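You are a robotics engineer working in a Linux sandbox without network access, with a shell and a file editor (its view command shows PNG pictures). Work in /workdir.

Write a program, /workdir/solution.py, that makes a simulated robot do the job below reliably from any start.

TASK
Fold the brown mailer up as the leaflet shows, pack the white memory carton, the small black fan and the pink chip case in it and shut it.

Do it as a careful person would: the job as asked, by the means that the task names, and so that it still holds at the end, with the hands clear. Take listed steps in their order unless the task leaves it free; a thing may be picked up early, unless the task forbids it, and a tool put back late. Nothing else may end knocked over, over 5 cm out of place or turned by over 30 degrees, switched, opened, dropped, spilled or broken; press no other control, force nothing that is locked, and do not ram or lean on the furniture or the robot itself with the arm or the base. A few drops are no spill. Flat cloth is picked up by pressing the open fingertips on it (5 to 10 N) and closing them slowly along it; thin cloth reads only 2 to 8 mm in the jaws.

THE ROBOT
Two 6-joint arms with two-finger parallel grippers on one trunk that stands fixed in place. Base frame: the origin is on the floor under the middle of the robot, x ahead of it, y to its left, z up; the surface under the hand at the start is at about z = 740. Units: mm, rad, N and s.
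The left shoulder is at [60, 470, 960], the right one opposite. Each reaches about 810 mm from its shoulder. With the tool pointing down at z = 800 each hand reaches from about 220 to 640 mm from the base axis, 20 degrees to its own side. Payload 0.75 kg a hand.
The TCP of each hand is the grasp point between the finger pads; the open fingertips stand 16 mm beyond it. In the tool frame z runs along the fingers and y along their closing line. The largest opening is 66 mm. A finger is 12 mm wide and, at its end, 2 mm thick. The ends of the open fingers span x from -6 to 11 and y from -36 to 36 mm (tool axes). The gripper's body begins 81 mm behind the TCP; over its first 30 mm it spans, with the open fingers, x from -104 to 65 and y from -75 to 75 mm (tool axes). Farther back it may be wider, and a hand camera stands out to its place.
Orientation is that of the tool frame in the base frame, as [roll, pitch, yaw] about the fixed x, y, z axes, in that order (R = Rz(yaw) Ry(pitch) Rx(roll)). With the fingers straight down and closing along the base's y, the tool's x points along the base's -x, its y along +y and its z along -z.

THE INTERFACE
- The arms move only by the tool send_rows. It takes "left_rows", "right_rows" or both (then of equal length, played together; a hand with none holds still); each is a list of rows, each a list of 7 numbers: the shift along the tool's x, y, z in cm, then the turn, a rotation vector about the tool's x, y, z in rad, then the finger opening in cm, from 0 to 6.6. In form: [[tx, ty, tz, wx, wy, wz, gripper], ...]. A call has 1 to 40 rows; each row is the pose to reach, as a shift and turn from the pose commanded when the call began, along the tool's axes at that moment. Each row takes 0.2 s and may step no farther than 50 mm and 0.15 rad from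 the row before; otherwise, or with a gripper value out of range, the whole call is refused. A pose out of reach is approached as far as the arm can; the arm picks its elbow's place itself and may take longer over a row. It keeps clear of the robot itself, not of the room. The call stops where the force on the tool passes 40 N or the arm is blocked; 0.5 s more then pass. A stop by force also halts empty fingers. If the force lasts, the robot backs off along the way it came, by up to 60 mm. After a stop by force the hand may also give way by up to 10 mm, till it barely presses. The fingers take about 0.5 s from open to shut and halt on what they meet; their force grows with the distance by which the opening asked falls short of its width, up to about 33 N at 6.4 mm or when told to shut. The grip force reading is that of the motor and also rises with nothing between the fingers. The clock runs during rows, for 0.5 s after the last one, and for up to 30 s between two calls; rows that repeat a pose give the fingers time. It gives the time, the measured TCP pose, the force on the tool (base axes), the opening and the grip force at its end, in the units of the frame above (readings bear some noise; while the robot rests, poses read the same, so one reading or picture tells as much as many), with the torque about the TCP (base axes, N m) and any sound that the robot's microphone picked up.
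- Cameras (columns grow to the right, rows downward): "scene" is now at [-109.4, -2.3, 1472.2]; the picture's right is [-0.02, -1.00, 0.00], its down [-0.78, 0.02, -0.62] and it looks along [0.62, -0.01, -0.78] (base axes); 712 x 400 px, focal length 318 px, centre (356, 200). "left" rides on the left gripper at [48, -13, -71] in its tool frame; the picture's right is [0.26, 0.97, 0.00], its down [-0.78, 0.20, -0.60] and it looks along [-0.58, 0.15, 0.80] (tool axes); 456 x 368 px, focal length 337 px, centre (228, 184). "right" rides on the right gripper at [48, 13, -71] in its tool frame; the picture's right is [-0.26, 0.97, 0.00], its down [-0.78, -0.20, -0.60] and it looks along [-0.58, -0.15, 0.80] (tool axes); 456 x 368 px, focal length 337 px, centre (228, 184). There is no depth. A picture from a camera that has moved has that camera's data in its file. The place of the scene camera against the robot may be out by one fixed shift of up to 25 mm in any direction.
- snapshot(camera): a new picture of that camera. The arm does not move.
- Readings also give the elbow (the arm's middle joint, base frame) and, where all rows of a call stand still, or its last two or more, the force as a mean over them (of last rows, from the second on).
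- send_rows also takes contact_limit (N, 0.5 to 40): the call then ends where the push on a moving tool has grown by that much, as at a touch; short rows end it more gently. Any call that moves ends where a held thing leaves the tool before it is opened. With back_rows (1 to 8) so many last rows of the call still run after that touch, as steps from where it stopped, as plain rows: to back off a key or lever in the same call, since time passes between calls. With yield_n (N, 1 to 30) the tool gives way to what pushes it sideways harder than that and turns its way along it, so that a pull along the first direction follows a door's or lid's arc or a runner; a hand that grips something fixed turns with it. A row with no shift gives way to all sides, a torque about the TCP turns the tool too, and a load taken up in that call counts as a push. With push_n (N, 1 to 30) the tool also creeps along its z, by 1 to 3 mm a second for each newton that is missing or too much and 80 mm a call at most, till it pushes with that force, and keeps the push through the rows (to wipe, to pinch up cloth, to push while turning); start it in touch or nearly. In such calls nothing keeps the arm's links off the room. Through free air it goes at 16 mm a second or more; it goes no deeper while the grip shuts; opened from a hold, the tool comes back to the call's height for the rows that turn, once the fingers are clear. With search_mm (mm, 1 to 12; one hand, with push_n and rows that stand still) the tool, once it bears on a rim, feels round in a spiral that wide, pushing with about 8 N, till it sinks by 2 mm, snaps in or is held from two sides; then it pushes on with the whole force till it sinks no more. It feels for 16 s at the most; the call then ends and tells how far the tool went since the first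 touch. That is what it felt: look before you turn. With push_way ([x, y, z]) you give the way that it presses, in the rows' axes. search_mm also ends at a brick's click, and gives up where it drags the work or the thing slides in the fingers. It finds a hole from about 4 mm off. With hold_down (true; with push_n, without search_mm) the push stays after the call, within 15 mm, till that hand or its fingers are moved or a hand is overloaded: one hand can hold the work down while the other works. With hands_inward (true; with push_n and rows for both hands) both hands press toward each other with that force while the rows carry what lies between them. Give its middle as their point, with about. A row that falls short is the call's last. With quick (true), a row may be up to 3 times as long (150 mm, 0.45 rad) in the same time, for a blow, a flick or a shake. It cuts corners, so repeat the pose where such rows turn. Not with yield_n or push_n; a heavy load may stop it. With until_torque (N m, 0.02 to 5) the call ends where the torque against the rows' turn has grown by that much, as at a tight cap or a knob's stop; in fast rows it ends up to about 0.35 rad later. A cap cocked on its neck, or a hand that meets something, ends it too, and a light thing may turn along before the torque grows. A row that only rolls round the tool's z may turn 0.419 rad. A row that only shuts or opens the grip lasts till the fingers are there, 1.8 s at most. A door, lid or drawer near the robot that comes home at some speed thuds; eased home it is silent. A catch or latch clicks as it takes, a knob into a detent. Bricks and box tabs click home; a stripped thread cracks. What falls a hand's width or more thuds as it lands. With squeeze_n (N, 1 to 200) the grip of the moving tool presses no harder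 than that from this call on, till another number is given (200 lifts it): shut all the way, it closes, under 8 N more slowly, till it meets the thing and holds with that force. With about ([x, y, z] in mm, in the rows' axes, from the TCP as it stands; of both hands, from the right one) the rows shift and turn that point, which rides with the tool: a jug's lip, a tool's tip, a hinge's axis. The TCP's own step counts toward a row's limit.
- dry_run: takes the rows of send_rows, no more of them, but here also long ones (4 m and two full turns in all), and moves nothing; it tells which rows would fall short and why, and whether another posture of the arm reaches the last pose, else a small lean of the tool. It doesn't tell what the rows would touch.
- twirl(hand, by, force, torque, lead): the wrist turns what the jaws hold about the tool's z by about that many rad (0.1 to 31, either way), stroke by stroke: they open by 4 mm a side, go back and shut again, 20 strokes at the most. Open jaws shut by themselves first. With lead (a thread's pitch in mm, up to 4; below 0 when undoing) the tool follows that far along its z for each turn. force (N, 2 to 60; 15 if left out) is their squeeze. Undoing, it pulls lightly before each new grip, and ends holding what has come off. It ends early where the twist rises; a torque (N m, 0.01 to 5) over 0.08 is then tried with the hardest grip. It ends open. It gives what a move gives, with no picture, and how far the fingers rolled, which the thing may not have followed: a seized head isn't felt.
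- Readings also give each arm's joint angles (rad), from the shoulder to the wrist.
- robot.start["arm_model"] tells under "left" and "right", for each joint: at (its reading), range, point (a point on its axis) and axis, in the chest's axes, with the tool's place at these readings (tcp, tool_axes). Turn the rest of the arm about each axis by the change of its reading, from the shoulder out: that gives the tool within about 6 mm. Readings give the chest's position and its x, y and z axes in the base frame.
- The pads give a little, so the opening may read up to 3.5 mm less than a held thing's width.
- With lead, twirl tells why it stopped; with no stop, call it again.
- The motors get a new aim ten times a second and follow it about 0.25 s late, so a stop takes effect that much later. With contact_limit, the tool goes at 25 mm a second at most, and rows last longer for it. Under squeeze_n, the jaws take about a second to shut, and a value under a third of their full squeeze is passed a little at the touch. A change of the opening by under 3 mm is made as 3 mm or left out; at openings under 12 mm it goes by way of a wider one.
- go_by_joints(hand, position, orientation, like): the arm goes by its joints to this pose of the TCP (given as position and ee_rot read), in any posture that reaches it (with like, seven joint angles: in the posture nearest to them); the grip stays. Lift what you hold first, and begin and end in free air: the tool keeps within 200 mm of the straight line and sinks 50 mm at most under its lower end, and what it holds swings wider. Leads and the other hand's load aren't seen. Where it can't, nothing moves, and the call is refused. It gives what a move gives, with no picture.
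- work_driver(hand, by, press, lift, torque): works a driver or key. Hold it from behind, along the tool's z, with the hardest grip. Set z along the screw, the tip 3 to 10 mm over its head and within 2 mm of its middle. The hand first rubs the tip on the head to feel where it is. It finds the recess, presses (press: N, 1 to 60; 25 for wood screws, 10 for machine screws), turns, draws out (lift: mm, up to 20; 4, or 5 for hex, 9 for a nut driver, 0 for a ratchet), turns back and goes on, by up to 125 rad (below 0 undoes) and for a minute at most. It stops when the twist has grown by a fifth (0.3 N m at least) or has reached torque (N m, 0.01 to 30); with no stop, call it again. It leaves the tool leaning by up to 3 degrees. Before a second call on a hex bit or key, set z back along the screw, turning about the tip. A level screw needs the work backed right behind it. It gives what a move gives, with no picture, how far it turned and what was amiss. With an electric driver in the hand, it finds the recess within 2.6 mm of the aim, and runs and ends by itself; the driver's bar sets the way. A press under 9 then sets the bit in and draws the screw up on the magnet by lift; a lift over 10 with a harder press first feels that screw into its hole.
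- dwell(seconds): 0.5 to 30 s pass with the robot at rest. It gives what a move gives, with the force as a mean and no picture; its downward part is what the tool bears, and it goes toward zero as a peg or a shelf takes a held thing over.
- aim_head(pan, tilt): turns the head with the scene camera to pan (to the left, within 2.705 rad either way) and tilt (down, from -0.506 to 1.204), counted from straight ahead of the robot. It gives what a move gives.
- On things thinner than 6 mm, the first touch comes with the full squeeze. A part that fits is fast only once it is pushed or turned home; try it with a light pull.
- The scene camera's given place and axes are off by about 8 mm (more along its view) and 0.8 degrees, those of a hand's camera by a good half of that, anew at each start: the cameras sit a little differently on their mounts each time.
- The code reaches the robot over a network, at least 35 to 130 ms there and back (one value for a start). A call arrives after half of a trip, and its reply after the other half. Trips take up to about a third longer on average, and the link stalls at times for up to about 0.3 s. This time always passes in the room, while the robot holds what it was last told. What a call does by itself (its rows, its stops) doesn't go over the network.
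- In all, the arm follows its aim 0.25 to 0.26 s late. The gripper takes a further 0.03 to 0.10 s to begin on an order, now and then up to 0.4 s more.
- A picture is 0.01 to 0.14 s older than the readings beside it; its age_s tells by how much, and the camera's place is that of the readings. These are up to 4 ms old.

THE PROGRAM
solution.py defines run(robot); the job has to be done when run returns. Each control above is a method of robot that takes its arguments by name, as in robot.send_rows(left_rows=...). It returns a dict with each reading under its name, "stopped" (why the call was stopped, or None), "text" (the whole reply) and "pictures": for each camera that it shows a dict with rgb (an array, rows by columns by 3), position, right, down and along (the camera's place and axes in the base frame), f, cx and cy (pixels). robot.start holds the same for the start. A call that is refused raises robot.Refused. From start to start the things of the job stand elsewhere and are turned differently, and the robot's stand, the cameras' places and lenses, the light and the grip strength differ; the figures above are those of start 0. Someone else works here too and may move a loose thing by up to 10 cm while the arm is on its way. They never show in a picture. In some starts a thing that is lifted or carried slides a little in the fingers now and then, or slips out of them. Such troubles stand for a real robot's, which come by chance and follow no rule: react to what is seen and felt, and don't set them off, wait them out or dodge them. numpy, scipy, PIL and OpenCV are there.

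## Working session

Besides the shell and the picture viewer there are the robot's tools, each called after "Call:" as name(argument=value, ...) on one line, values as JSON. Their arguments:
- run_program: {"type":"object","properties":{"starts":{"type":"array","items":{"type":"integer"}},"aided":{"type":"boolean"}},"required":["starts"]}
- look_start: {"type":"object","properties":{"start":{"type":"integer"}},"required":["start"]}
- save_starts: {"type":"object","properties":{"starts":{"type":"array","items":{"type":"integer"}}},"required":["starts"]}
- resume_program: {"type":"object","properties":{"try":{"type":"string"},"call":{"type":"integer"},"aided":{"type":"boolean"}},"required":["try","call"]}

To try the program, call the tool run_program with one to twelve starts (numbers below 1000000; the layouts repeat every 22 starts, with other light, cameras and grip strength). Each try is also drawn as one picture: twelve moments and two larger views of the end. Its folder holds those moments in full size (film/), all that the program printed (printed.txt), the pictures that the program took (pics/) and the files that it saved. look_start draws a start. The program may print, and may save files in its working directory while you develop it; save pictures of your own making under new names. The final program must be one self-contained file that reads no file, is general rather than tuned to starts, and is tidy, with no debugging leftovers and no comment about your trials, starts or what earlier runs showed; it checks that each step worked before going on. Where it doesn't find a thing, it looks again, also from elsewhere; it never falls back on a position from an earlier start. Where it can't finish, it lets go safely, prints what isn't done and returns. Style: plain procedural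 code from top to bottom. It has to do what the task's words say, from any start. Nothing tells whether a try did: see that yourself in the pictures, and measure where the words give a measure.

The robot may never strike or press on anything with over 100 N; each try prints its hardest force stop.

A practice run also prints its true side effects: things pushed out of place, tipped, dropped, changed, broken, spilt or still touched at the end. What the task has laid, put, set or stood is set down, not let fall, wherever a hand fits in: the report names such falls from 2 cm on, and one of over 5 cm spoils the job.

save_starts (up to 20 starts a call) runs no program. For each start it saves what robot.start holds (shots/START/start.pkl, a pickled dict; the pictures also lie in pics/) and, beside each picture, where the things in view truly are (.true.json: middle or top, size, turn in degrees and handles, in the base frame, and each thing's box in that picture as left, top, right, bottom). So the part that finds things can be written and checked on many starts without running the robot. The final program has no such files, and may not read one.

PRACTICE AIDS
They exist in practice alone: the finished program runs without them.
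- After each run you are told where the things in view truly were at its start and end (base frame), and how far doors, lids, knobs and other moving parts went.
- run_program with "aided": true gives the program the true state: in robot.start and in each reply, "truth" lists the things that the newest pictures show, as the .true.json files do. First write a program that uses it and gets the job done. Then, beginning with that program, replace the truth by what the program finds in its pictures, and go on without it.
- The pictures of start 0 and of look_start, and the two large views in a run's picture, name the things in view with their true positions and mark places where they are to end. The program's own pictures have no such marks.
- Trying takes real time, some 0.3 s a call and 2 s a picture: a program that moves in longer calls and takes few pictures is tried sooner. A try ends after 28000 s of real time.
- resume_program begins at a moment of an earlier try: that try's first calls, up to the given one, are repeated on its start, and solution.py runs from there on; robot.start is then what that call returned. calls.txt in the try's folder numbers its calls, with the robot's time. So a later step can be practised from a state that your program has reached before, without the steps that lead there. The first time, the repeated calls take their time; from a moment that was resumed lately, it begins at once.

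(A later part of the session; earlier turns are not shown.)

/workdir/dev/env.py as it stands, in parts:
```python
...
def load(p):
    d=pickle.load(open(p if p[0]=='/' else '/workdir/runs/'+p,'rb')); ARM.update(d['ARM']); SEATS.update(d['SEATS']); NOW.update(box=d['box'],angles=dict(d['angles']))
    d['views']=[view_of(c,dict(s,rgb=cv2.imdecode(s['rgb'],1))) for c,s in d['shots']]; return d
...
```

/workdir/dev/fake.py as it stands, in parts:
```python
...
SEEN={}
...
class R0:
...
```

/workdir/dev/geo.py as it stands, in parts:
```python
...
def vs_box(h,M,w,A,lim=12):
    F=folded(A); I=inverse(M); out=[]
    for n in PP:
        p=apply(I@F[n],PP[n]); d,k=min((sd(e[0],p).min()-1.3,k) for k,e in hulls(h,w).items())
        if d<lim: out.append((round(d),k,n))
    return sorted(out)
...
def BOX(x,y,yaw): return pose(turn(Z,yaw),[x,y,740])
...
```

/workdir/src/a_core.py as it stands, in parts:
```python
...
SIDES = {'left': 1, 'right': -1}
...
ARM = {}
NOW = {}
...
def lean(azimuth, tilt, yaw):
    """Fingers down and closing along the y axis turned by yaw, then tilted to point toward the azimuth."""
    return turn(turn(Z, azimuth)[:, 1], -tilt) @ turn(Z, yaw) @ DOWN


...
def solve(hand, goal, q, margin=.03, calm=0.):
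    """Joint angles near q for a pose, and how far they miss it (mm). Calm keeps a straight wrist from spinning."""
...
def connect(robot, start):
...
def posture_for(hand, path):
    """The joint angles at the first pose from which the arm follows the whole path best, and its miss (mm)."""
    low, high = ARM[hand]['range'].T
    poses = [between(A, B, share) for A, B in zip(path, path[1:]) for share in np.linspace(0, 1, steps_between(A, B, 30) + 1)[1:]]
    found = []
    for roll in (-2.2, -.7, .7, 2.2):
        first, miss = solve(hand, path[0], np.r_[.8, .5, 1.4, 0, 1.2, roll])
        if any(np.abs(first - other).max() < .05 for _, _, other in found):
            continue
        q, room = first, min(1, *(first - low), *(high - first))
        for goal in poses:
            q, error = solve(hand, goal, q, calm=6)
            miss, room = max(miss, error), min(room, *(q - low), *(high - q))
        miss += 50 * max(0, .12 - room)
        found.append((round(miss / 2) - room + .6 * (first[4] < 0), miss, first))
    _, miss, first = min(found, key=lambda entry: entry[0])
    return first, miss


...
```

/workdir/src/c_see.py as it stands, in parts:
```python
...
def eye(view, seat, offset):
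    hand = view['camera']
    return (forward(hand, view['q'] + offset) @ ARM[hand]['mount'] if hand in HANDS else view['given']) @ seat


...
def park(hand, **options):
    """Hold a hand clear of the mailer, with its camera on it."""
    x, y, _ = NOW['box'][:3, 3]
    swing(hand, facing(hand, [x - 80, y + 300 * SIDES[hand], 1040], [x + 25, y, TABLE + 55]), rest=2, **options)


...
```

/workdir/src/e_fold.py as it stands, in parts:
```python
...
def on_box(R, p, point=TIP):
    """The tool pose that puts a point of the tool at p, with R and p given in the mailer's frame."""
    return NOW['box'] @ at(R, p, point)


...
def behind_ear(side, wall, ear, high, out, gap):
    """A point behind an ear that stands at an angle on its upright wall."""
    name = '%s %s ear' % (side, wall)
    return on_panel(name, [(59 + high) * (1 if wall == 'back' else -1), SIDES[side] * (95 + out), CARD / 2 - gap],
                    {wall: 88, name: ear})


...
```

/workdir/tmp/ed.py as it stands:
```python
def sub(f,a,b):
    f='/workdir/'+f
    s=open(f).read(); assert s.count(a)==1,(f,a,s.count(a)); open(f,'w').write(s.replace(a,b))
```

```bash
cd /workdir; cat dev/h2.py dev/fake.py dev/fakeall.sh dev/env.py dev/mk.py; cat tmp/ed.py; cat o s
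```

```text
# ======== dev harness 2: logs every move, keeps the looks; AID says which parts use the truth
import pickle, sys, time, os, traceback
np.set_printoptions(precision=1,suppress=True,linewidth=220)
DBG=dict(n=0,S={},A={},T={},G=np.eye(4),shown={},k=0,B=None)
def say(*a): print(DBG['n'],*a,file=DBG['out'],flush=True)
def mine(n):
    n=n[13:].replace(' wall top',' top').replace(' wall','').replace(' flap','').replace('lid wing','wing'); return n
def short(n):
    w=n.split(); return {'front':'fw','back':'bw','lid':'lid','tuck':'tk'}.get(n) or w[0][0].upper()+w[1][0]
def note(r):
    for t in r.get('truth') or []:
        if 'now' in t and t['name'].startswith('brown'): DBG['A'][mine(t['name'])]=t['now']
        elif t['name']=='brown mailer': DBG['B']=pose(turn(Z,t['yaw']+90),[t['centre'][0],t['centre'][1],740]); DBG['m']=t
        else: DBG['T'][t['name']]=t
class Spy:
    def __init__(s,r): s.r=r; s.start=r.start; s.Refused=r.Refused
    def __getattr__(s,k):
        def f(**kw):
            keep(); r=getattr(s.r,k)(**kw); DBG['n']+=1; note(r)
            if k=='snapshot': DBG['shot']=r['pictures'][kw['camera']]
            if r.get('stopped') or 'short' in r['text']: say('STOP',where(),str(r.get('stopped'))[:90],[l[40:170] for l in r['text'].split('\n') if 'short' in l])
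            for l in r['text'].split('\n'):
                if 'heard' in l: say('HEARD',l[-60:])
            return r
        return f
def keep(): DBG['S'][DBG['n']]=pickle.dumps((ARM,{k:v for k,v in NOW.items() if k not in('robot','reply','room','blue')},SEATS,DBG['G']))
def where():
    f=sys._getframe(1)
    while f and f.f_code.co_name in('where','f','send','travel','move','place','lift','leave','set_grip','swing','wait','st','press','unload','carry','look','track','picture','match_item','<listcomp>'): f=f.f_back
    return '%s:%d'%(f.f_code.co_name,f.f_lineno-f.f_code.co_firstlineno)
def delta():
    d={k:v for k,v in DBG['A'].items() if abs(v-DBG['shown'].get(k,0))>=2.5}; DBG['shown'].update(d)
    return ' '.join('%s=%.0f'%(short(k),v) for k,v in d.items())
def slip():
    if DBG['B'] is None: return ''
    E=inverse(NOW['box'])@DBG['G']@DBG['B']; e=(round(E[0,3]),round(E[1,3]),round(heading(E)),DBG['m']['tilt'])
    return 'box%d,%d,%d,t%d'%e if max(map(abs,e))>1 else ''
def st(h,tag=''):
    if 'box' not in NOW: return
    B=NOW['box']; r=NOW['reply']
    say(where()+tag,h[0],'%.0f,%.0f,%.0f'%tuple(apply(inverse(B),tip(h))),'g%.1f/%.0f'%(r[h+'_gripper_width'],r[h+'_grasp_force']),'F%.0f,%.0f,%.0f'%tuple(np.array(r[h+'_force'])@B[:3,:3]),delta(),slip())
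def send(commands,_f=send,**o):
    r=_f(commands,**o); DBG['h']=list(commands)[0]; w=where()
    quiet=sys._getframe(1).f_code.co_name=='travel' and 'place' in [sys._getframe(k).f_code.co_name for k in (2,3)]
    if not quiet and (not w.startswith(('park','stand_back','calib')) or delta_pending()): st(DBG['h'])
    return r
def delta_pending(): return any(abs(v-DBG['shown'].get(k,0))>=2.5 for k,v in DBG['A'].items())
def place(hand,path,_f=place,**o):
    r=_f(hand,path,**o); st(hand,'e%.1f'%r); return r
def wait(seconds,_f=wait): _f(seconds); st(DBG['h'],'w')
def picture(camera,_f=picture):
    v=_f(camera); s=dict(DBG['shot']); s['rgb']=cv2.imencode('.png',s['rgb'])[1]; v['shot']=s; return v
def dump(kind,views,**k):
    DBG['k']+=1
    pickle.dump(dict(kind=kind,where=where(),n=DBG['n'],shots=[(v['camera'],v['shot']) for v in views],ARM=ARM,SEATS=SEATS,box=NOW.get('box'),angles=dict(NOW.get('angles',{})),
        true_box=None if DBG['B'] is None else DBG['G']@DBG['B'],true_angles=dict(DBG['A']),things=DBG['T'],G=DBG['G'],tilt=DBG.get('m',{}).get('tilt'),**k),open('look%03d.pkl'%DBG['k'],'wb'))
def calibrate(_f=calibrate):
    _f()
    if DBG['B'] is not None: DBG['G']=NOW['box']@inverse(DBG['B'])
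    say('CAL t',NOW['reply']['t'],NOW['box'][:2,3],round(heading(NOW['box']),1),'G',None if DBG['B'] is None else ((NOW['box']-DBG['B'])[:2,3],round(heading(DBG['G']),1)),*[np.degrees(ARM[h]['offset']) for h in HANDS])
def track(views,doubtful,*a,_f=track,**k):
    dump('look',views,doubtful=doubtful); before=slip(); r=True; t=time.time()
    if 'track' in AID: NOW['box']=DBG['G']@DBG['B']; NOW['angles'].update(DBG['A'])
    else: r=_f(views,doubtful,*a,**k)
    err=' '.join('%s%+.0f'%(short(n),angle(n)-v) for n,v in DBG['A'].items() if abs(angle(n)-v)>4)
    say('LOOK',DBG['k'],where(),'t%.0f'%NOW['reply']['t'],'(%.0f,%.0f,%.0f)'%(*NOW['box'][:2,3],heading(NOW['box'])),'was',before,' '.join('%s=%.0f'%(short(n),angle(n)) for n in doubtful),'| err',slip(),err,r,'%.0fs'%(time.time()-t)); return r
def true_item(name):
    t=[t for k,t in DBG['T'].items() if name in k]
    return DBG['G']@pose(turn(Z,t[0]['yaw']),[*t[0]['centre'][:2],t[0]['foot_top_z'][0]]) if t else None
def match_item(view,name,near,reach,*a,_f=match_item):
    dump('item',[view],name=name,near=near,reach=reach); T=true_item(name)
    M,s=(T,1) if 'item' in AID else _f(view,name,near,reach,*a)
    say('ITEM',DBG['k'],where(),name,M[:3,3],round(heading(M)),'%.2f'%s,'err',None if T is None else ((M-T)[:3,3],round((heading(M)-heading(T)+45)%90-45))); return M,s
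def pack(name,_f=pack):
    _f(name); v=picture('right'); dump('packed',[v],name=name)
    if DBG['B'] is not None: say('PACKED',*['%s %s %.0f t%s'%(n[0],(inverse(DBG['G']@DBG['B'])@true_item(n))[:3,3],heading(inverse(DBG['G']@DBG['B'])@true_item(n)),[t['tilt'] for k,t in DBG['T'].items() if n in k][0]) for n in ITEMS if true_item(n) is not None])
def run(robot,_f=globals().get('run')):
    DBG['out']=open('out.txt','w'); note(robot.start); robot=Spy(robot)
    try:
        if STATE:
            DBG['n']=STATE[0]; a,n,s,DBG['G']=pickle.loads(STATE[1]); ARM.update(a); NOW.update(n); SEATS.update(s); NOW['robot']=robot; NOW['reply']=robot.start
            if 'left_position' in robot.start: take_readings(robot.start)
            chart_obstacles(picture('scene')); resume()
        elif _f: _f(robot)
        else: connect(robot,robot.start); do_job(); say('DONE')
    except GiveUp as e: say('GIVEUP',e,[f.name for f in traceback.extract_tb(sys.exc_info()[2])][1:]); print('GIVEUP',e)
    finally:
        say('END t',NOW['reply']['t'],' '.join('%s=%.0f'%(short(k),v) for k,v in DBG['A'].items())); keep(); pickle.dump(DBG['S'],open('states.pkl','wb'))
# offline: play the choreography on a perfect robot; report reach, clearance
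import sys,glob,json,time
exec(open('/workdir/dev/geo.py').read())
_track=track
for f in sorted(glob.glob('/workdir/src/[c-g]_*.py')): exec(open(f).read())
FULL='-f' in sys.argv
def caller():
    f=sys._getframe(2); n=[]
    while f and f.f_code.co_name!='<module>':
        if f.f_code.co_name not in('travel','move','place','lift','leave','send'): n.append(f.f_code.co_name)
        f=f.f_back
    return n
def lead(*a): return np.zeros(6)
SEEN={}
def note(k,v,txt):
    if k not in SEEN or v<SEEN[k][0]: SEEN[k]=(v,txt)
def send(commands,**o):
    c=caller(); where='<'.join(c[:3]); n=max(map(len,commands.values())); NOW['t']+=.2*n+.6
    for h,P in commands.items():
        arm=ARM[h]; q=arm['q']; g='left' if h=='right' else 'right'; lo,hi=arm['range'].T
        for i,M in enumerate(P):
            q0=q; q,m=solve(h,M,q)
            if np.abs(q-q0).max()>.35: note((where,h,'jump'),-np.abs(q-q0).max(),'%.2f q5 %.2f'%(np.abs(q-q0).max(),q[4]))
            mg=np.minimum(q-lo,hi-q)
            if mg.min()<.035: note((where,h,'limit'),mg.min(),'q%d'%(mg.argmin()+1))
            if i%2 and i<len(P)-1: continue
            w=round(arm['grip']/10)*10; r,z=vs_room(h,M,w)
            if r<15: note((where,h,'plate'),r,r)
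            if z<30: note((where,h,'table'),z,z)
            if np.linalg.norm(M[:3,3]-tool(g)[:3,3])<330 and FULL:
                a,b=(M,w),(tool(g),round(ARM[g]['grip']/10)*10); hh=vs_hand(*a,*b) if h=='left' else vs_hand(*b,*a)
                if hh[0]<18: note((where,h,'hand'),hh[0],hh)
            if FULL and (c[0]=='swing' or 'let_go' in c[0] or c[0] in('pack','make_room','take_wall')) and M[2,3]<1100:
                for d,k,p in vs_box(h,inverse(NOW['box'])@M,w,NOW['angles'],15 if c[0]=='swing' else 4): note((where,h,p),d,(d,k))
        if np.abs(q-arm['aim']).max()>.1 and len(P)>3: note((where,h,'branch'),-1,(q-arm['aim']).round(2))
        arm.update(q=arm['aim'].copy(),command=P[-1],width=arm['grip'])
    return True
def travel(paths,step=25.,push=None,rest=1,_t=travel,**o):
    r=_t(paths,step,push,rest,**o)
    for h,P in paths.items():
        q=ARM[h]['aim']
        for M in P[-1:]:
            m=np.linalg.norm(apply(M,TIP)-apply(aimed(h),TIP))
            if m>2: note(('<'.join(caller()[:3]),h,'miss'),-m,round(m))
    return r
def anchor(h): pass
def wait(s): NOW['t']+=s
def holds(*a): return True
def unload(h): pass
RND=np.random.default_rng(int(time.time()))
def track(v,d):
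    if '-r' in sys.argv and NOW.pop('shifted',0): NOW['box']=NOW['box']@pose(turn(Z,RND.choice([-3,3])),[*RND.choice([-6,6],2),0])
def spot(*a,_s=spot,**k): NOW['shifted']=1; return _s(*a,**k)
def drag(goal,*a,_d=drag): POSES.append((*goal[:2,3].round().astype(int).tolist(),round(heading(goal)))); _d(goal,*a)
def raise_back(_r=raise_back): _r(); NOW['box']=NOW['box']@pose(np.eye(3),[-24,0,0])
_pic=picture
def picture(c): return None
def near_edge(v,_n=near_edge):
    e=_n(_pic('scene')); POSES.append(int(e)); return e
def chart_obstacles(v,_c=chart_obstacles): pass
def calibrate(): stand_back()
def match_item(v,name,near,reach):
    t=[t for t in TH if name in t['name']][0]; return pose(turn(Z,t['yaw']),[*t['centre'][:2],748]),1
def carry(h,*a,_c=carry,**k): _c(h,*a,**k); POSES.append((*NOW['box'][:2,3].round().astype(int).tolist(),round(heading(NOW['box']))))
def choose_grip(name,item,_c=choose_grip):
    t,g=_c(name,item); M=item@pose(turn(Z,t),np.zeros(3)); m=posture_for('right',[raised(M@g,80),M@g])[1]+posture_for('right',way_into_box(name,g))[1]; POSES.append((name[0],round(np.degrees(np.arccos(-g[2,2]))),round(m))); return t,g
class R0:
    def snapshot(s,camera): return S
for n in [int(a) for a in sys.argv[1:] if a[0]!='-']:
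    S=pickle.load(open(f'/workdir/shots/{n}/start.pkl','rb')); NOW.clear(); connect(R0(),S); SEEN.clear(); POSES=[]
    TH=json.load(open(sorted(glob.glob(f'/workdir/shots/{n}/pics/*scene*.true.json'))[0]))['things']
    m=[t for t in TH if t['name']=='brown mailer'][0]; NOW['box']=BOX(*m['centre'][:2],wrapped(m['yaw']+90)); NOW['t']=0; NOW['angles']={}; NOW['reply']=dict(text='click')
    chart_obstacles.__defaults__[0](_pic('scene'))
    try: do_job()
    except GiveUp as e:
        import traceback; print('GIVEUP',e,[f.name for f in traceback.extract_tb(sys.exc_info()[2])][2:])
    print(n,'t',round(NOW['t']),str(POSES).replace(' ',''))
    for k,(v,t) in SEEN.items(): print('   ',*k,t)
cd /workdir; (python3 dev/fake.py $1 0 1 2 3 4 5 6 7 8 9 > tmp/f1.txt & python3 dev/fake.py $1 10 11 12 13 14 15 16 17 18 19 > tmp/f2.txt; wait); grep -hv '^  ' tmp/f1.txt tmp/f2.txt | sed "s/'//g;s/(396,160,-15),//;s/(368,160,-8),//;s/(415,140,-23),//;s/(400,130,-22),//;s/(355,92,0),//;s/(365,105,-5),//;s/(352,58,27),//;s/,(360,85,-5)//;s/,(408,100,0)//;s/(305,160,-3),//"; grep -h '^  ' tmp/f1.txt tmp/f2.txt | tr -d "(,'" | awk '{j=4; while(j<NF && $j !~ /^-?[0-9q]/) j++; k=$1; for(i=2;i<j;i++) k=k" "$i; n[k]++; if(n[k]<8) v[k]=v[k]" "$j} END{for(k in n) print k,n[k]":",v[k]}' | sort | cut -c1-170
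# offline env on look*.pkl datasets
import glob,pickle,sys,time
for f in sorted(glob.glob('/workdir/src/*.py')): exec(open(f).read())
np.set_printoptions(precision=1,suppress=True,linewidth=200)
def load(p):
    d=pickle.load(open(p if p[0]=='/' else '/workdir/runs/'+p,'rb')); ARM.update(d['ARM']); SEATS.update(d['SEATS']); NOW.update(box=d['box'],angles=dict(d['angles']))
    d['views']=[view_of(c,dict(s,rgb=cv2.imdecode(s['rgb'],1))) for c,s in d['shots']]; return d
def looks(run): return sorted(glob.glob('/workdir/runs/%s/look*.pkl'%run))
def run_views(run,lo,hi):
    import json; from PIL import Image
    S=pickle.load(open(f'/workdir/runs/{run}/states.pkl','rb')); calls=[int(l.split()[0]) for l in open(f'/workdir/runs/{run}/calls.txt') if 'snapshot' in l]; out=[]
    for n,p in zip(calls,sorted(glob.glob(f'/workdir/runs/{run}/pics/*.png'))[3:]):
        if lo<=n<=hi:
            a,_,s,_=pickle.loads(S[n-1]); ARM.update(a); SEATS.update(s); s=json.load(open(p[:-3]+'json')); s['rgb']=np.array(Image.open(p).convert('RGB')); out.append(view_of(p[:-4].split('_')[-1],s))
    return out
# mk.py [aid=track,item] [extra files] [@run_start:call]: build solution.py (dev) = src/* + harness
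import sys,pickle,glob,base64
S=None; AID=[]; src=''.join(open(f).read()+'\n' for f in sorted(glob.glob('/workdir/src/*.py')))+open('/workdir/dev/h2.py').read()
for a in sys.argv[1:]:
    if a[0]=='@':
        r,n=a[1:].split(':'); S=(int(n),pickle.load(open(f'/workdir/runs/{r}/states.pkl','rb'))[int(n)])
    elif a.startswith('aid='): AID=a[4:].split(',')
    else: src+=open(f'/workdir/dev/{a}.py').read()+'\n'
open('/workdir/solution.py','w').write(src+'AID=%r\nimport base64\nSTATE=pickle.loads(base64.b64decode(%r))\n'%(AID,base64.b64encode(pickle.dumps(S))))
def sub(f,a,b):
    f='/workdir/'+f
    s=open(f).read(); assert s.count(a)==1,(f,a,s.count(a)); open(f,'w').write(s.replace(a,b))
#!/bin/bash
for d in $(ls -d /workdir/runs/${1}* | tail -${N:-1}); do echo $d; cut -c1-${W:-260} $d/out.txt; done
#!/bin/bash
# s RUN [tail lines]: short view of all starts of a run
for d in $(ls -d /workdir/runs/${1}*); do echo "== ${d##*/}"; grep -E "${P:-STOP|PACKED|HEARD|DONE}" $d/out.txt | sed 's/stopped in row//;s/the force on the tool passed its limit at 40 N.*/40N/;s/ar as the arm can: //' | cut -c1-${W:-130} | head -${H:-10}; tail -${2:-2} $d/out.txt | cut -c1-${W:-170}; done
```

```bash
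cd /workdir; time bash dev/fakeall.sh -r
```

```text
0 t 701 [240,(305,184,-3),(396,184,-15),(368,184,-8),(415,180,-23),(400,178,-22),(352,66,27),(m,8,0),(f,18,1),(c,8,0)]
1 t 696 [243,(m,13,0),(f,13,0),(c,13,0)]
2 t 720 [276,(311,160,-3),(406,160,-15),(m,8,0),(f,18,0),(c,8,0)]
3 t 700 [240,(m,8,0),(f,18,0),(c,8,0)]
4 t 710 [246,(m,8,0),(f,18,2),(c,8,0)]
5 t 700 [243,(m,13,0),(f,13,0),(c,13,0)]
6 t 701 [246,(m,13,0),(f,18,0),(c,13,0)]
7 t 683 [240,(415,148,-23),(m,8,0),(f,18,0),(c,8,0)]
8 t 705 [240,(m,8,0),(f,18,0),(c,23,0)]
9 t 689 [243,(305,176,-3),(396,232,-15),(368,224,-8),(415,212,-23),(400,170,-30),(355,132,0),(365,113,-5),(342,74,27),(m,8,0),(f,18,0),(c,8,0),(360,117,-5),(408,124,0)]
10 t 696 [243,(m,8,0),(f,18,0),(c,8,0)]
11 t 679 [240,(m,13,0),(f,13,0),(c,13,0)]
12 t 673 [240,(305,120,-3),(396,128,-15),(405,124,-23),(m,8,0),(f,18,0),(c,8,0)]
13 t 682 [243,(400,138,-22),(m,8,0),(f,18,0),(c,8,0)]
14 t 701 [285,(320,160,-3),(415,160,-15),(m,8,0),(f,18,2),(c,8,0)]
15 t 701 [240,(m,13,0),(f,13,0),(c,13,0)]
16 t 714 [243,(305,208,-3),(396,224,-15),(368,224,-8),(415,172,-33),(400,162,-34),(355,108,0),(342,74,27),(m,8,0),(f,18,0),(c,8,0),(360,101,-5)]
17 t 702 [243,(m,8,0),(f,18,0),(c,8,0)]
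GIVEUP a place is out of reach of the right hand [fold_sides, fold_side, fold_back_ear, move, travel, travel]
18 t 232 [246,(396,176,-15),(368,176,-8),(415,140,-28),(400,130,-26)]
19 t 701 [243,(305,128,-3),(415,124,-23),(m,8,0),(f,18,0),(c,8,0)]
crease_front<fold_walls<do_job right plate 2:  12 6
crease_front<fold_walls<do_job right table 1:  29
drag<drag<take_lid right table 2:  28 19
fold_back_ear<fold_side<fold_sides left table 19:  29 29 29 29 29 29 29
fold_back_ear<fold_side<fold_sides right plate 1:  6
fold_back_ear<fold_side<fold_sides right table 20:  25 27 27 27 27 27 27
fold_front_ear<fold_side<fold_sides right plate 12:  14 14 14 14 0 14 14
pack<pack_all<do_job right plate 9:  9 9 10 9 6 9 9
pick<pack<pack_all right plate 1:  9
press<hold_down<crease_front right plate 1:  10
press<hold_down<crease_front right table 2:  19 20
press<hold_down<drag right table 2:  28 19
press<hold_down<raise_back right table 2:  19 19
press<hold_down<take_lid right table 1:  28
set_grip<pack<pack_all right plate 9:  9 9 10 9 6 9 9
set_grip<pick<pack right plate 1:  9
stand_lid_up<take_lid<fold_walls left limit 1:  q2
stand_lid_up<take_lid<fold_walls left miss 1:  6
take_front<fold_walls<do_job left jump 20:  0.52 0.58 0.60 0.47 0.51 0.51 0.47
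real	1m17.106s
user	2m27.609s
sys	0m0.283s
```

```bash
cd /workdir; cat dev/geo.py | head -84; cat > tmp/g1.py <<'E'
import sys; sys.argv=['x']
exec(open('/workdir/dev/fake.py').read())
S=pickle.load(open(f'/workdir/shots/0/start.pkl','rb')); connect(R0(),S)
def trial(f,*a,box,ang={},hand='right'):
    NOW.update(box=BOX(*box),t=0,angles=dict(ang),reply=dict(text='click')); SEEN.clear()
    ARM[hand].update(aim=np.r_[.8,.5,1.4,0,1.2,0],q=np.r_[.8,.5,1.4,0,1.2,0]); park(hand); SEEN.clear()
    try: f(*a)
    except GiveUp as e: return 'X'
    return ','.join('%s%s'%(k[2][:2],str(t)[:4]) for k,(v,t) in SEEN.items() if k[2]!='table') or '.'
if __name__=='__main__':
  for f in (fold_front_ear,fold_back_ear):
    for x in (394,406,416):
      for y in (124,136,170):
        print(f.__name__,x,y,[trial(f,'right',box=(x,y,w)) for w in (-16,-20,-24,-28,-32,-36)])
E
python3 tmp/g1.py
```

```text
# offline clearance / reach tool
import sys,pickle,itertools
exec(open('/workdir/src/a_core.py').read()); exec(open('/workdir/src/b_mailer.py').read())
from scipy.spatial import ConvexHull
np.set_printoptions(precision=1,suppress=True,linewidth=200)
connect(None,pickle.load(open('/workdir/shots/6/start.pkl','rb')))
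def boxv(x,y,z): return list(itertools.product(x,y,z))
def parts(h,w):
    s=-1 if h=='left' else 1; P={}
    for n,k in (('f+',1),('f-',-1)):
        P[n]=[(x,k*(w/2+y),z) for xs,ys,z in (((-2,8),(0,2.5),16),((-27,24),(3,24),-46)) for x in xs for y in ys]
        P['c'+n]=boxv((-25,20),(k*(w/2+3),k*(w/2+25)),(-46,-81))
    P['body']=boxv((-34,24),(-75,75),(-78,-115)); P['motor']=boxv((-30,25),(-27,27),(-115,-215))
    P['cube']=boxv((20,63),(13*s-12,13*s+12),(-60,-86)); P['hous']=boxv((-104,-30),(-28,28),(-82,-138))
    return {k:np.array(v,float) for k,v in P.items()}
_c={}
def hulls(h,w):
    if (h,w) not in _c:
        r={}
        for k,v in parts(h,w).items():
            H=ConvexHull(v); pts=[]
            for t in H.simplices:
                a,b,c=v[t]; n=int(max(np.linalg.norm(a-b),np.linalg.norm(a-c),np.linalg.norm(b-c))/7)+1
                pts+=[a+(b-a)*i/n+(c-a)*j/n for i in range(n+1) for j in range(n+1-i)]
            r[k]=(H.equations,np.unique(np.round(pts,0),axis=0),v,H.simplices)
        _c[h,w]=r
    return _c[h,w]
def sd(eq,p): return (p@eq[:,:3].T+eq[:,3]).max(1)
PP={}
for n,(_,_,_,o) in PANELS.items():
    o=np.array(o,np.float32); g=[(u,v) for u in np.arange(o[:,0].min(),o[:,0].max(),4) for v in np.arange(o[:,1].min(),o[:,1].max(),4) if cv2.pointPolygonTest(o,(float(u),float(v)),False)>0]
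    for a,b in zip(o,np.roll(o,-1,0)): g+=[a+(b-a)*t for t in np.linspace(0,1,int(np.linalg.norm(b-a)/2)+2)]
    PP[n]=np.c_[np.array(g),np.full(len(g),1.3)]
def vs_box(h,M,w,A,lim=12):
    F=folded(A); I=inverse(M); out=[]
    for n in PP:
        p=apply(I@F[n],PP[n]); d,k=min((sd(e[0],p).min()-1.3,k) for k,e in hulls(h,w).items())
        if d<lim: out.append((round(d),k,n))
    return sorted(out)
def vs_hand(Ml,wl,Mr,wr):
    T=inverse(Ml)@Mr
    return min((round(sd(a[0],apply(T,b[1])).min()),ka,kb) for ka,a in hulls('left',wl).items() for kb,b in hulls('right',wr).items())
def vs_room(h,M,w):
    p=np.vstack([apply(M,e[1]) for k,e in hulls(h,w).items() if k[0]!='f']); 
    return round(np.maximum(p[:,0]-180,p[:,2]-833).min()), round(p[:,2].min()-740)
def ik(h,M,q=None):
    best=None
    az=np.arctan2(M[1,3]-470*SIDES[h],M[0,3]-60)
    seeds=[q] if q is not None else [ARM[h]['q']+[0,.4,0,a,0,b] for a in (0,) for b in (0,1.2,-1.2)]
    for s in seeds:
        r=solve(h,M,np.array(s,float)); 
        if best is None or r[1]<best[1]-.1: best=r
    q,m=best; lo,hi=ARM[h]['range'].T; mg=np.minimum(q-lo,hi-q)
    return q,'miss%.0f'%m if m>.5 else 'ok q%d:%.2f'%(mg.argmin()+1,mg.min())
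def BOX(x,y,yaw): return pose(turn(Z,yaw),[x,y,740])
def report(tag,B,A,lim=12,**H):
    s=tag
    for h,(M,w) in H.items(): s+=' | %s %s room%s %s'%(h[0],ik(h,B@M)[1],vs_room(h,B@M,w),str(vs_box(h,M,w,A,lim)).replace("'",''))
    if len(H)==2: s+=' | hh %s'%(vs_hand(*H['left'],*H['right']),)
    print(s.replace("'",''))
def draw(A,views=((180,50),(180,90),(90,5),(180,5)),size=300,**H):
    F=folded(A); polys=[(apply(F[n],np.c_[np.array(o),np.full(len(o),1.3)]),(90,150,200)) for n,(_,_,_,o) in PANELS.items()]
    for h,(M,w) in H.items():
        for k,e in hulls(h,w).items(): polys+=[(apply(M,e[2][t]),(200,120,120) if h=='left' else (120,200,120)) for t in e[3]]
    ims=[]
    for az,el in views:
        d=-(turn(Z,az)@turn(Y,-el))[:,0]; r=unit(np.cross(d,Z)) if el<89 else turn(Z,az)[:,1]; dn=np.cross(d,r); im=np.full((size,size,3),255,np.uint8); s=size/520
        for p,c in sorted(polys,key=lambda pc:-(pc[0]@d).mean()):
            n=np.cross(p[1]-p[0],p[2]-p[0]); k=.55+.45*abs(unit(n+1e-9)@unit([.3,.5,.8])); q=(np.c_[(p-[30,0,80])@r,(p-[30,0,80])@dn]*s+size/2).round().astype(np.int32)
            cv2.fillPoly(im,[q],tuple(int(k*x) for x in c))
            if c[0]==90: cv2.polylines(im,[q],True,(0,0,0))
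        ims.append(im)
    return np.hstack(ims)
def low_finger(R,w=66): return np.array([3,-np.sign(R[2,1])*w/2,16])
def track(h,Ms):
    """best continuous IK along poses: (worst miss, min limit margin, min |q5|)"""
    best=None
    for b in (0,1.5,-1.5,-3):
        q=ARM[h]['q']+[0,.4,0,0,0,b]; q=solve(h,Ms[0],q)[0]; miss=0; mg=9; s=9; lo,hi=ARM[h]['range'].T
        for M in Ms:
            q,m=solve(h,M,q); miss=max(miss,m); mg=min(mg,np.minimum(q-lo,hi-q).min()); s=min(s,abs(q[4]))
        r=(round(miss),round(mg,2),round(s,2))
        if best is None or (r[0],-r[1])<(best[0],-best[1]): best=r
    return best
fold_front_ear 394 124 ['.', '.', 'pl14', 'pl7', 'pl-5', 'pl-14']
fold_front_ear 394 136 ['.', '.', 'pl14', 'pl7', 'pl-5', 'pl-14']
fold_front_ear 394 170 ['.', '.', 'pl14', 'pl7', 'pl-5', 'pl-14']
fold_front_ear 406 124 ['.', '.', '.', 'pl14', 'pl6', 'pl-4']
fold_front_ear 406 136 ['.', '.', '.', 'pl14', 'pl6', 'pl-4']
fold_front_ear 406 170 ['.', '.', '.', 'pl14', 'pl6', 'pl-4']
fold_front_ear 416 124 ['.', '.', '.', '.', 'pl14', 'pl4']
fold_front_ear 416 136 ['.', '.', '.', '.', 'pl14', 'pl4']
fold_front_ear 416 170 ['.', '.', '.', '.', 'pl14', 'pl5']
fold_back_ear 394 124 ['.', '.', '.', 'X', 'liq4,mi3,pl3', 'pl12,pl-6']
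fold_back_ear 394 136 ['.', '.', '.', 'X', 'liq4,pl3', 'pl12,pl-6']
fold_back_ear 394 170 ['X', '.', '.', 'X', 'pl4', 'pl13,pl-5']
fold_back_ear 406 124 ['.', '.', '.', 'X', 'X', 'pl1']
fold_back_ear 406 136 ['.', '.', '.', 'X', 'liq4,pl11', 'pl1']
fold_back_ear 406 170 ['X', 'ju0.39', '.', '.', 'pl12', 'pl2']
fold_back_ear 416 124 ['.', '.', '.', 'liq4', 'X', 'pl7']
fold_back_ear 416 136 ['ju0.41', '.', '.', '.', 'liq4,mi2', 'pl7']
fold_back_ear 416 170 ['.', 'ju0.50', '.', '.', '.', 'pl8']
```

```bash
cd /workdir; cat > tmp/g2.py <<'E'
__name__='x'
exec(open('/workdir/tmp/g1.py').read())
def path(hand,az=(82,72),tl=(45,40),t0=45,a0=82):
    s=SIDES[hand]; R=lean(-a0*s,t0,-150*s)
    def behind(ear, gap=6):
        return on_box(lean(-s * np.interp(ear, [50, 150], az), np.interp(ear, [50, 120], tl), -150 * s), behind_ear(hand, 'back', ear, 20, 42, gap))
    def beside(u, v, z): return on_box(R, [u, s * v, z])
    return [beside(60, 215, 70),beside(118, 170, 36), beside(118, 122, 17),beside(95, 130, 17), beside(70, 137, 17)] + [behind(ear) for ear in (25, 50, 75, 100, 120, 135, 150, 156)]+[behind(ear, 12) for ear in (140, 120, 100, 80)] + [beside(20, 190, 50), beside(10, 210, 100)]
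def q5s(P):
    q,m=posture_for('right',P); o=[]
    for M in P: q,e=solve('right',M,q,calm=6); o.append(q)
    return np.array(o)
NOW['box']=BOX(400,130,-22); np.set_printoptions(precision=2)
print(q5s(path('right'))[:,3:].T)
A=dict(front=88,back=92,lid=-24); A['right front ear']=88
for kw in ({},dict(tl=(45,33)),dict(tl=(45,50)),dict(az=(82,88)),dict(az=(88,92),a0=88),dict(tl=(50,52),t0=50)):
    r=[]
    for y in (124,170,200):
        for w in (-16,-22,-28):
            NOW['box']=BOX(400,y,w); Q=q5s(path('right',**kw)); r.append(round(abs(Q[:,4]).min(),2))
    NOW['box']=np.eye(4); P=path('right',**kw); c=[]
    for M,e in zip(P[5:13],(25, 50, 75, 100, 120, 135, 150, 156)):
        A['right back ear']=e; c+=[(e,)+x for x in vs_box('right',M,0,A,3) if x[2]!='right back ear']
    print(kw,np.array(r),c)
E
python3 tmp/g2.py
```

```text
[[ 2.37  2.17  2.04  2.05  2.15  2.27  2.37  2.4   2.41  2.48  2.55  2.61  2.66  2.65  2.64  2.62  2.63  2.7   2.69]
 [ 0.24  0.26  0.2   0.19  0.18  0.16  0.13  0.03 -0.07 -0.15 -0.19 -0.22 -0.23 -0.2  -0.15 -0.06  0.03  0.22  0.13]
 [ 2.54  2.68  2.85  2.87  2.8   2.71  2.65  2.65  2.65  2.58  2.5   2.42  2.37  2.4   2.42  2.44  2.42  2.31  2.34]]
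{} [0.   0.04 0.01 0.04 0.04 0.02 0.02 0.   0.  ] [(120, -1, 'f+', 'right front ear'), (135, -3, 'f+', 'right front ear'), (150, 2, 'f+', 'right front ear')]
{'tl': (45, 33)} [0.03 0.   0.01 0.09 0.04 0.02 0.01 0.   0.  ] [(120, -2, 'f+', 'right front ear'), (135, 2, 'f+', 'right front ear'), (156, 1, 'cube', 'right wing')]
{'tl': (45, 50)} [0.08 0.13 0.15 0.   0.01 0.02 0.01 0.   0.  ] [(120, 1, 'f+', 'right front ear'), (135, -3, 'f+', 'right front ear'), (150, -3, 'f+', 'right front ear'), (156, -2, 'f+', 'right front ear')]
{'az': (82, 88)} [0.18 0.03 0.01 0.12 0.   0.   0.08 0.   0.  ] [(135, 2, 'f+', 'right front ear'), (150, -3, 'body', 'lid'), (150, -2, 'body', 'right wing'), (150, -1, 'f-', 'back'), (156, -5, 'body', 'lid'), (156, -4, 'f-', 'back'), (156, -4, 'f-', 'right wing')]
{'az': (88, 92), 'a0': 88} [0.26 0.14 0.01 0.24 0.05 0.01 0.22 0.   0.01] [(135, -1, 'body', 'lid'), (135, -1, 'body', 'right wing'), (150, -6, 'body', 'lid'), (150, -6, 'body', 'right wing'), (150, -3, 'f-', 'back'), (156, -8, 'body', 'lid'), (156, -8, 'body', 'right wing'), (156, -6, 'f-', 'back')]
{'tl': (50, 52), 't0': 50} [0.16 0.21 0.28 0.   0.16 0.18 0.01 0.01 0.11] [(120, 1, 'f+', 'right front ear'), (135, -2, 'f+', 'right front ear'), (150, -3, 'f+', 'right front ear'), (156, -2, 'f+', 'right front ear')]
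```

```bash
cd /workdir; cat > tmp/p.py <<'E'
exec(open('tmp/ed.py').read())
sub('src/a_core.py','''    found = []
    for roll in (-2.2, -.7, .7, 2.2):
        first, miss = solve(hand, path[0], np.r_[.8, .5, 1.4, 0, 1.2, roll])
        if any''','''    seeds = [solve(hand, path[0], np.r_[.8, .5, 1.4, 0, 1.2, roll])[0] for roll in (-2.2, -.7, .7, 2.2)]
    seeds += [q * [1, 1, 1, 1, -1, 1] - np.pi * np.sign(q) * [0, 0, 0, 1, 0, 1] for q in seeds]
    found = []
    for seed in seeds:
        first, miss = solve(hand, path[0], seed)
        if any''')
E
python3 tmp/p.py; python3 tmp/g1.py | grep back; grep -n "range" -A3 start0/*.json 2>/dev/null | head -3; python3 -c "
import pickle;S=pickle.load(open('shots/0/start.pkl','rb'));print(S['arm_model']['right']['range'])"
```

```text
fold_back_ear 394 124 ['.', '.', '.', 'X', 'liq4,mi3,pl3', 'pl12,pl-6']
fold_back_ear 394 136 ['.', '.', '.', 'X', 'liq4,pl3', 'pl12,pl-6']
fold_back_ear 394 170 ['X', '.', '.', 'X', 'pl4', 'pl13,pl-5']
fold_back_ear 406 124 ['.', '.', '.', 'X', 'X', 'pl1']
fold_back_ear 406 136 ['.', '.', '.', 'X', 'liq4,pl11', 'pl1']
fold_back_ear 406 170 ['X', 'ju0.39', '.', '.', 'pl12', 'pl2']
fold_back_ear 416 124 ['.', '.', '.', 'liq4', 'X', 'pl7']
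fold_back_ear 416 136 ['ju0.41', '.', '.', '.', 'liq4,mi2', 'pl7']
fold_back_ear 416 170 ['.', 'ju0.50', '.', '.', '.', 'pl8']
[[-3.05433, 3.05433], [-1.81514, 1.22173], [0.0, 0.0], [0.03491, 3.10669], [-3.05433, 3.05433], [-1.8326, 2.19911], [-3.05433, 3.05433]]
```

```bash
cd /workdir; cat > tmp/g3.py <<'E'
exec(open('/workdir/tmp/g2.py').read().split("NOW['box']=BOX(400,130,-22)")[0])
np.set_printoptions(precision=2)
for b in ((400,130,-22),(394,124,-28),(394,170,-16)):
    NOW['box']=BOX(*b); Q=q5s(path('right')); print(Q[:,3:].T)
    q=Q[0]*[1,1,1,1,-1,1]-np.pi*np.sign(Q[0])*[0,0,0,1,0,1]; o=[]
    for M in path('right'): q,e=solve('right',M,q,calm=6); o.append(np.r_[q[3:],e])
    print(np.array(o).T)
E
python3 tmp/g3.py
```

```text
[[ 2.37  2.17  2.04  2.05  2.15  2.27  2.37  2.4   2.41  2.48  2.55  2.61  2.66  2.65  2.64  2.62  2.63  2.7   2.69]
 [ 0.24  0.26  0.2   0.19  0.18  0.16  0.13  0.03 -0.07 -0.15 -0.19 -0.22 -0.23 -0.2  -0.15 -0.06  0.03  0.22  0.13]
 [ 2.54  2.68  2.85  2.87  2.8   2.71  2.65  2.65  2.65  2.58  2.5   2.42  2.37  2.4   2.42  2.44  2.42  2.31  2.34]]
[[-0.77 -0.97 -1.1  -1.09 -0.99 -0.87 -0.77 -0.75 -0.74 -0.66 -0.59 -0.53 -0.48 -0.49 -0.5  -0.52 -0.52 -0.44 -0.45]
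 [-0.24 -0.26 -0.2  -0.19 -0.18 -0.16 -0.13 -0.03  0.07  0.15  0.19  0.22  0.23  0.2   0.15  0.06 -0.03 -0.22 -0.13]
 [-0.6  -0.46 -0.29 -0.27 -0.35 -0.43 -0.49 -0.49 -0.49 -0.57 -0.65 -0.72 -0.77 -0.74 -0.73 -0.71 -0.72 -0.83 -0.8 ]
 [ 0.    1.49  1.76  0.05  1.12  1.43  1.39  1.    0.11  1.05  0.83  0.58  0.45  0.19  0.18  0.72  0.9   0.84  0.3 ]]
[[-0.07 -0.3  -0.38 -0.35 -0.22 -0.06  0.1   0.3   0.5   0.75  1.16  1.61  1.95  2.08  2.06  1.93  1.8   1.58  1.44]
 [-0.23 -0.23 -0.16 -0.17 -0.19 -0.18 -0.17 -0.11 -0.07 -0.08 -0.14 -0.2  -0.23 -0.24 -0.21 -0.16 -0.11 -0.07 -0.11]
 [-1.14 -0.99 -0.89 -0.9  -0.99 -1.11 -1.24 -1.42 -1.63 -1.89 -2.3  -2.75 -3.02 -3.02 -3.02 -3.02 -2.91 -2.68 -2.52]]
[[ 3.02  2.83  2.75  2.79  2.92  3.02  3.02  3.02  2.86  2.57  2.43  2.38  2.38  2.33  2.27  2.14  2.01  2.21  2.16]
 [ 0.23  0.23  0.16  0.17  0.19  0.18  0.16  0.07 -0.1  -0.22 -0.26 -0.28 -0.28 -0.26 -0.22 -0.16 -0.1   0.04 -0.03]
 [ 2.01  2.16  2.26  2.25  2.16  2.04  1.94  1.9   2.28  2.58  2.72  2.76  2.76  2.83  2.9   3.02  3.02  2.93  3.01]
 [ 3.23  1.54  1.13  0.29  1.17  3.73 11.17 12.32  5.13  2.66  1.15  0.33  0.02  0.49  0.7   2.02  7.52  7.59  5.01]]
[[-1.31 -1.51 -1.71 -1.74 -1.66 -1.59 -1.54 -1.58 -1.62 -1.62 -1.5  -1.06 -0.48 -0.27 -0.16 -0.07  0.01 -0.36 -0.59]
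 [-0.25 -0.28 -0.26 -0.23 -0.2  -0.17 -0.14 -0.07 -0.03  0.    0.04  0.13  0.27  0.26  0.22  0.13  0.06 -0.19 -0.14]
 [-0.13  0.03  0.28  0.32  0.27  0.23  0.21  0.27  0.32  0.32  0.19 -0.25 -0.82 -1.03 -1.14 -1.22 -1.3  -0.97 -0.73]]
[[ 1.83  1.64  1.49  1.55  1.68  1.77  1.83  1.84  1.93  2.24  2.67  2.89  2.98  3.    3.02  3.02  3.02  2.73  2.51]
 [ 0.25  0.28  0.24  0.22  0.2   0.17  0.14  0.06 -0.01 -0.11 -0.23 -0.31 -0.32 -0.28 -0.22 -0.13 -0.05  0.19  0.14]
 [ 3.01  3.02  3.02  3.02  3.02  3.02  3.02  3.02  3.02  2.75  2.32  2.08  1.98  1.97  1.93  1.88  1.86  2.22  2.45]
 [ 0.    7.36 17.28 14.54  9.3   6.2   5.04  6.05  4.9   5.94  3.75  1.43  0.54  0.08  1.85  4.94  5.82  3.42  3.46]]
```

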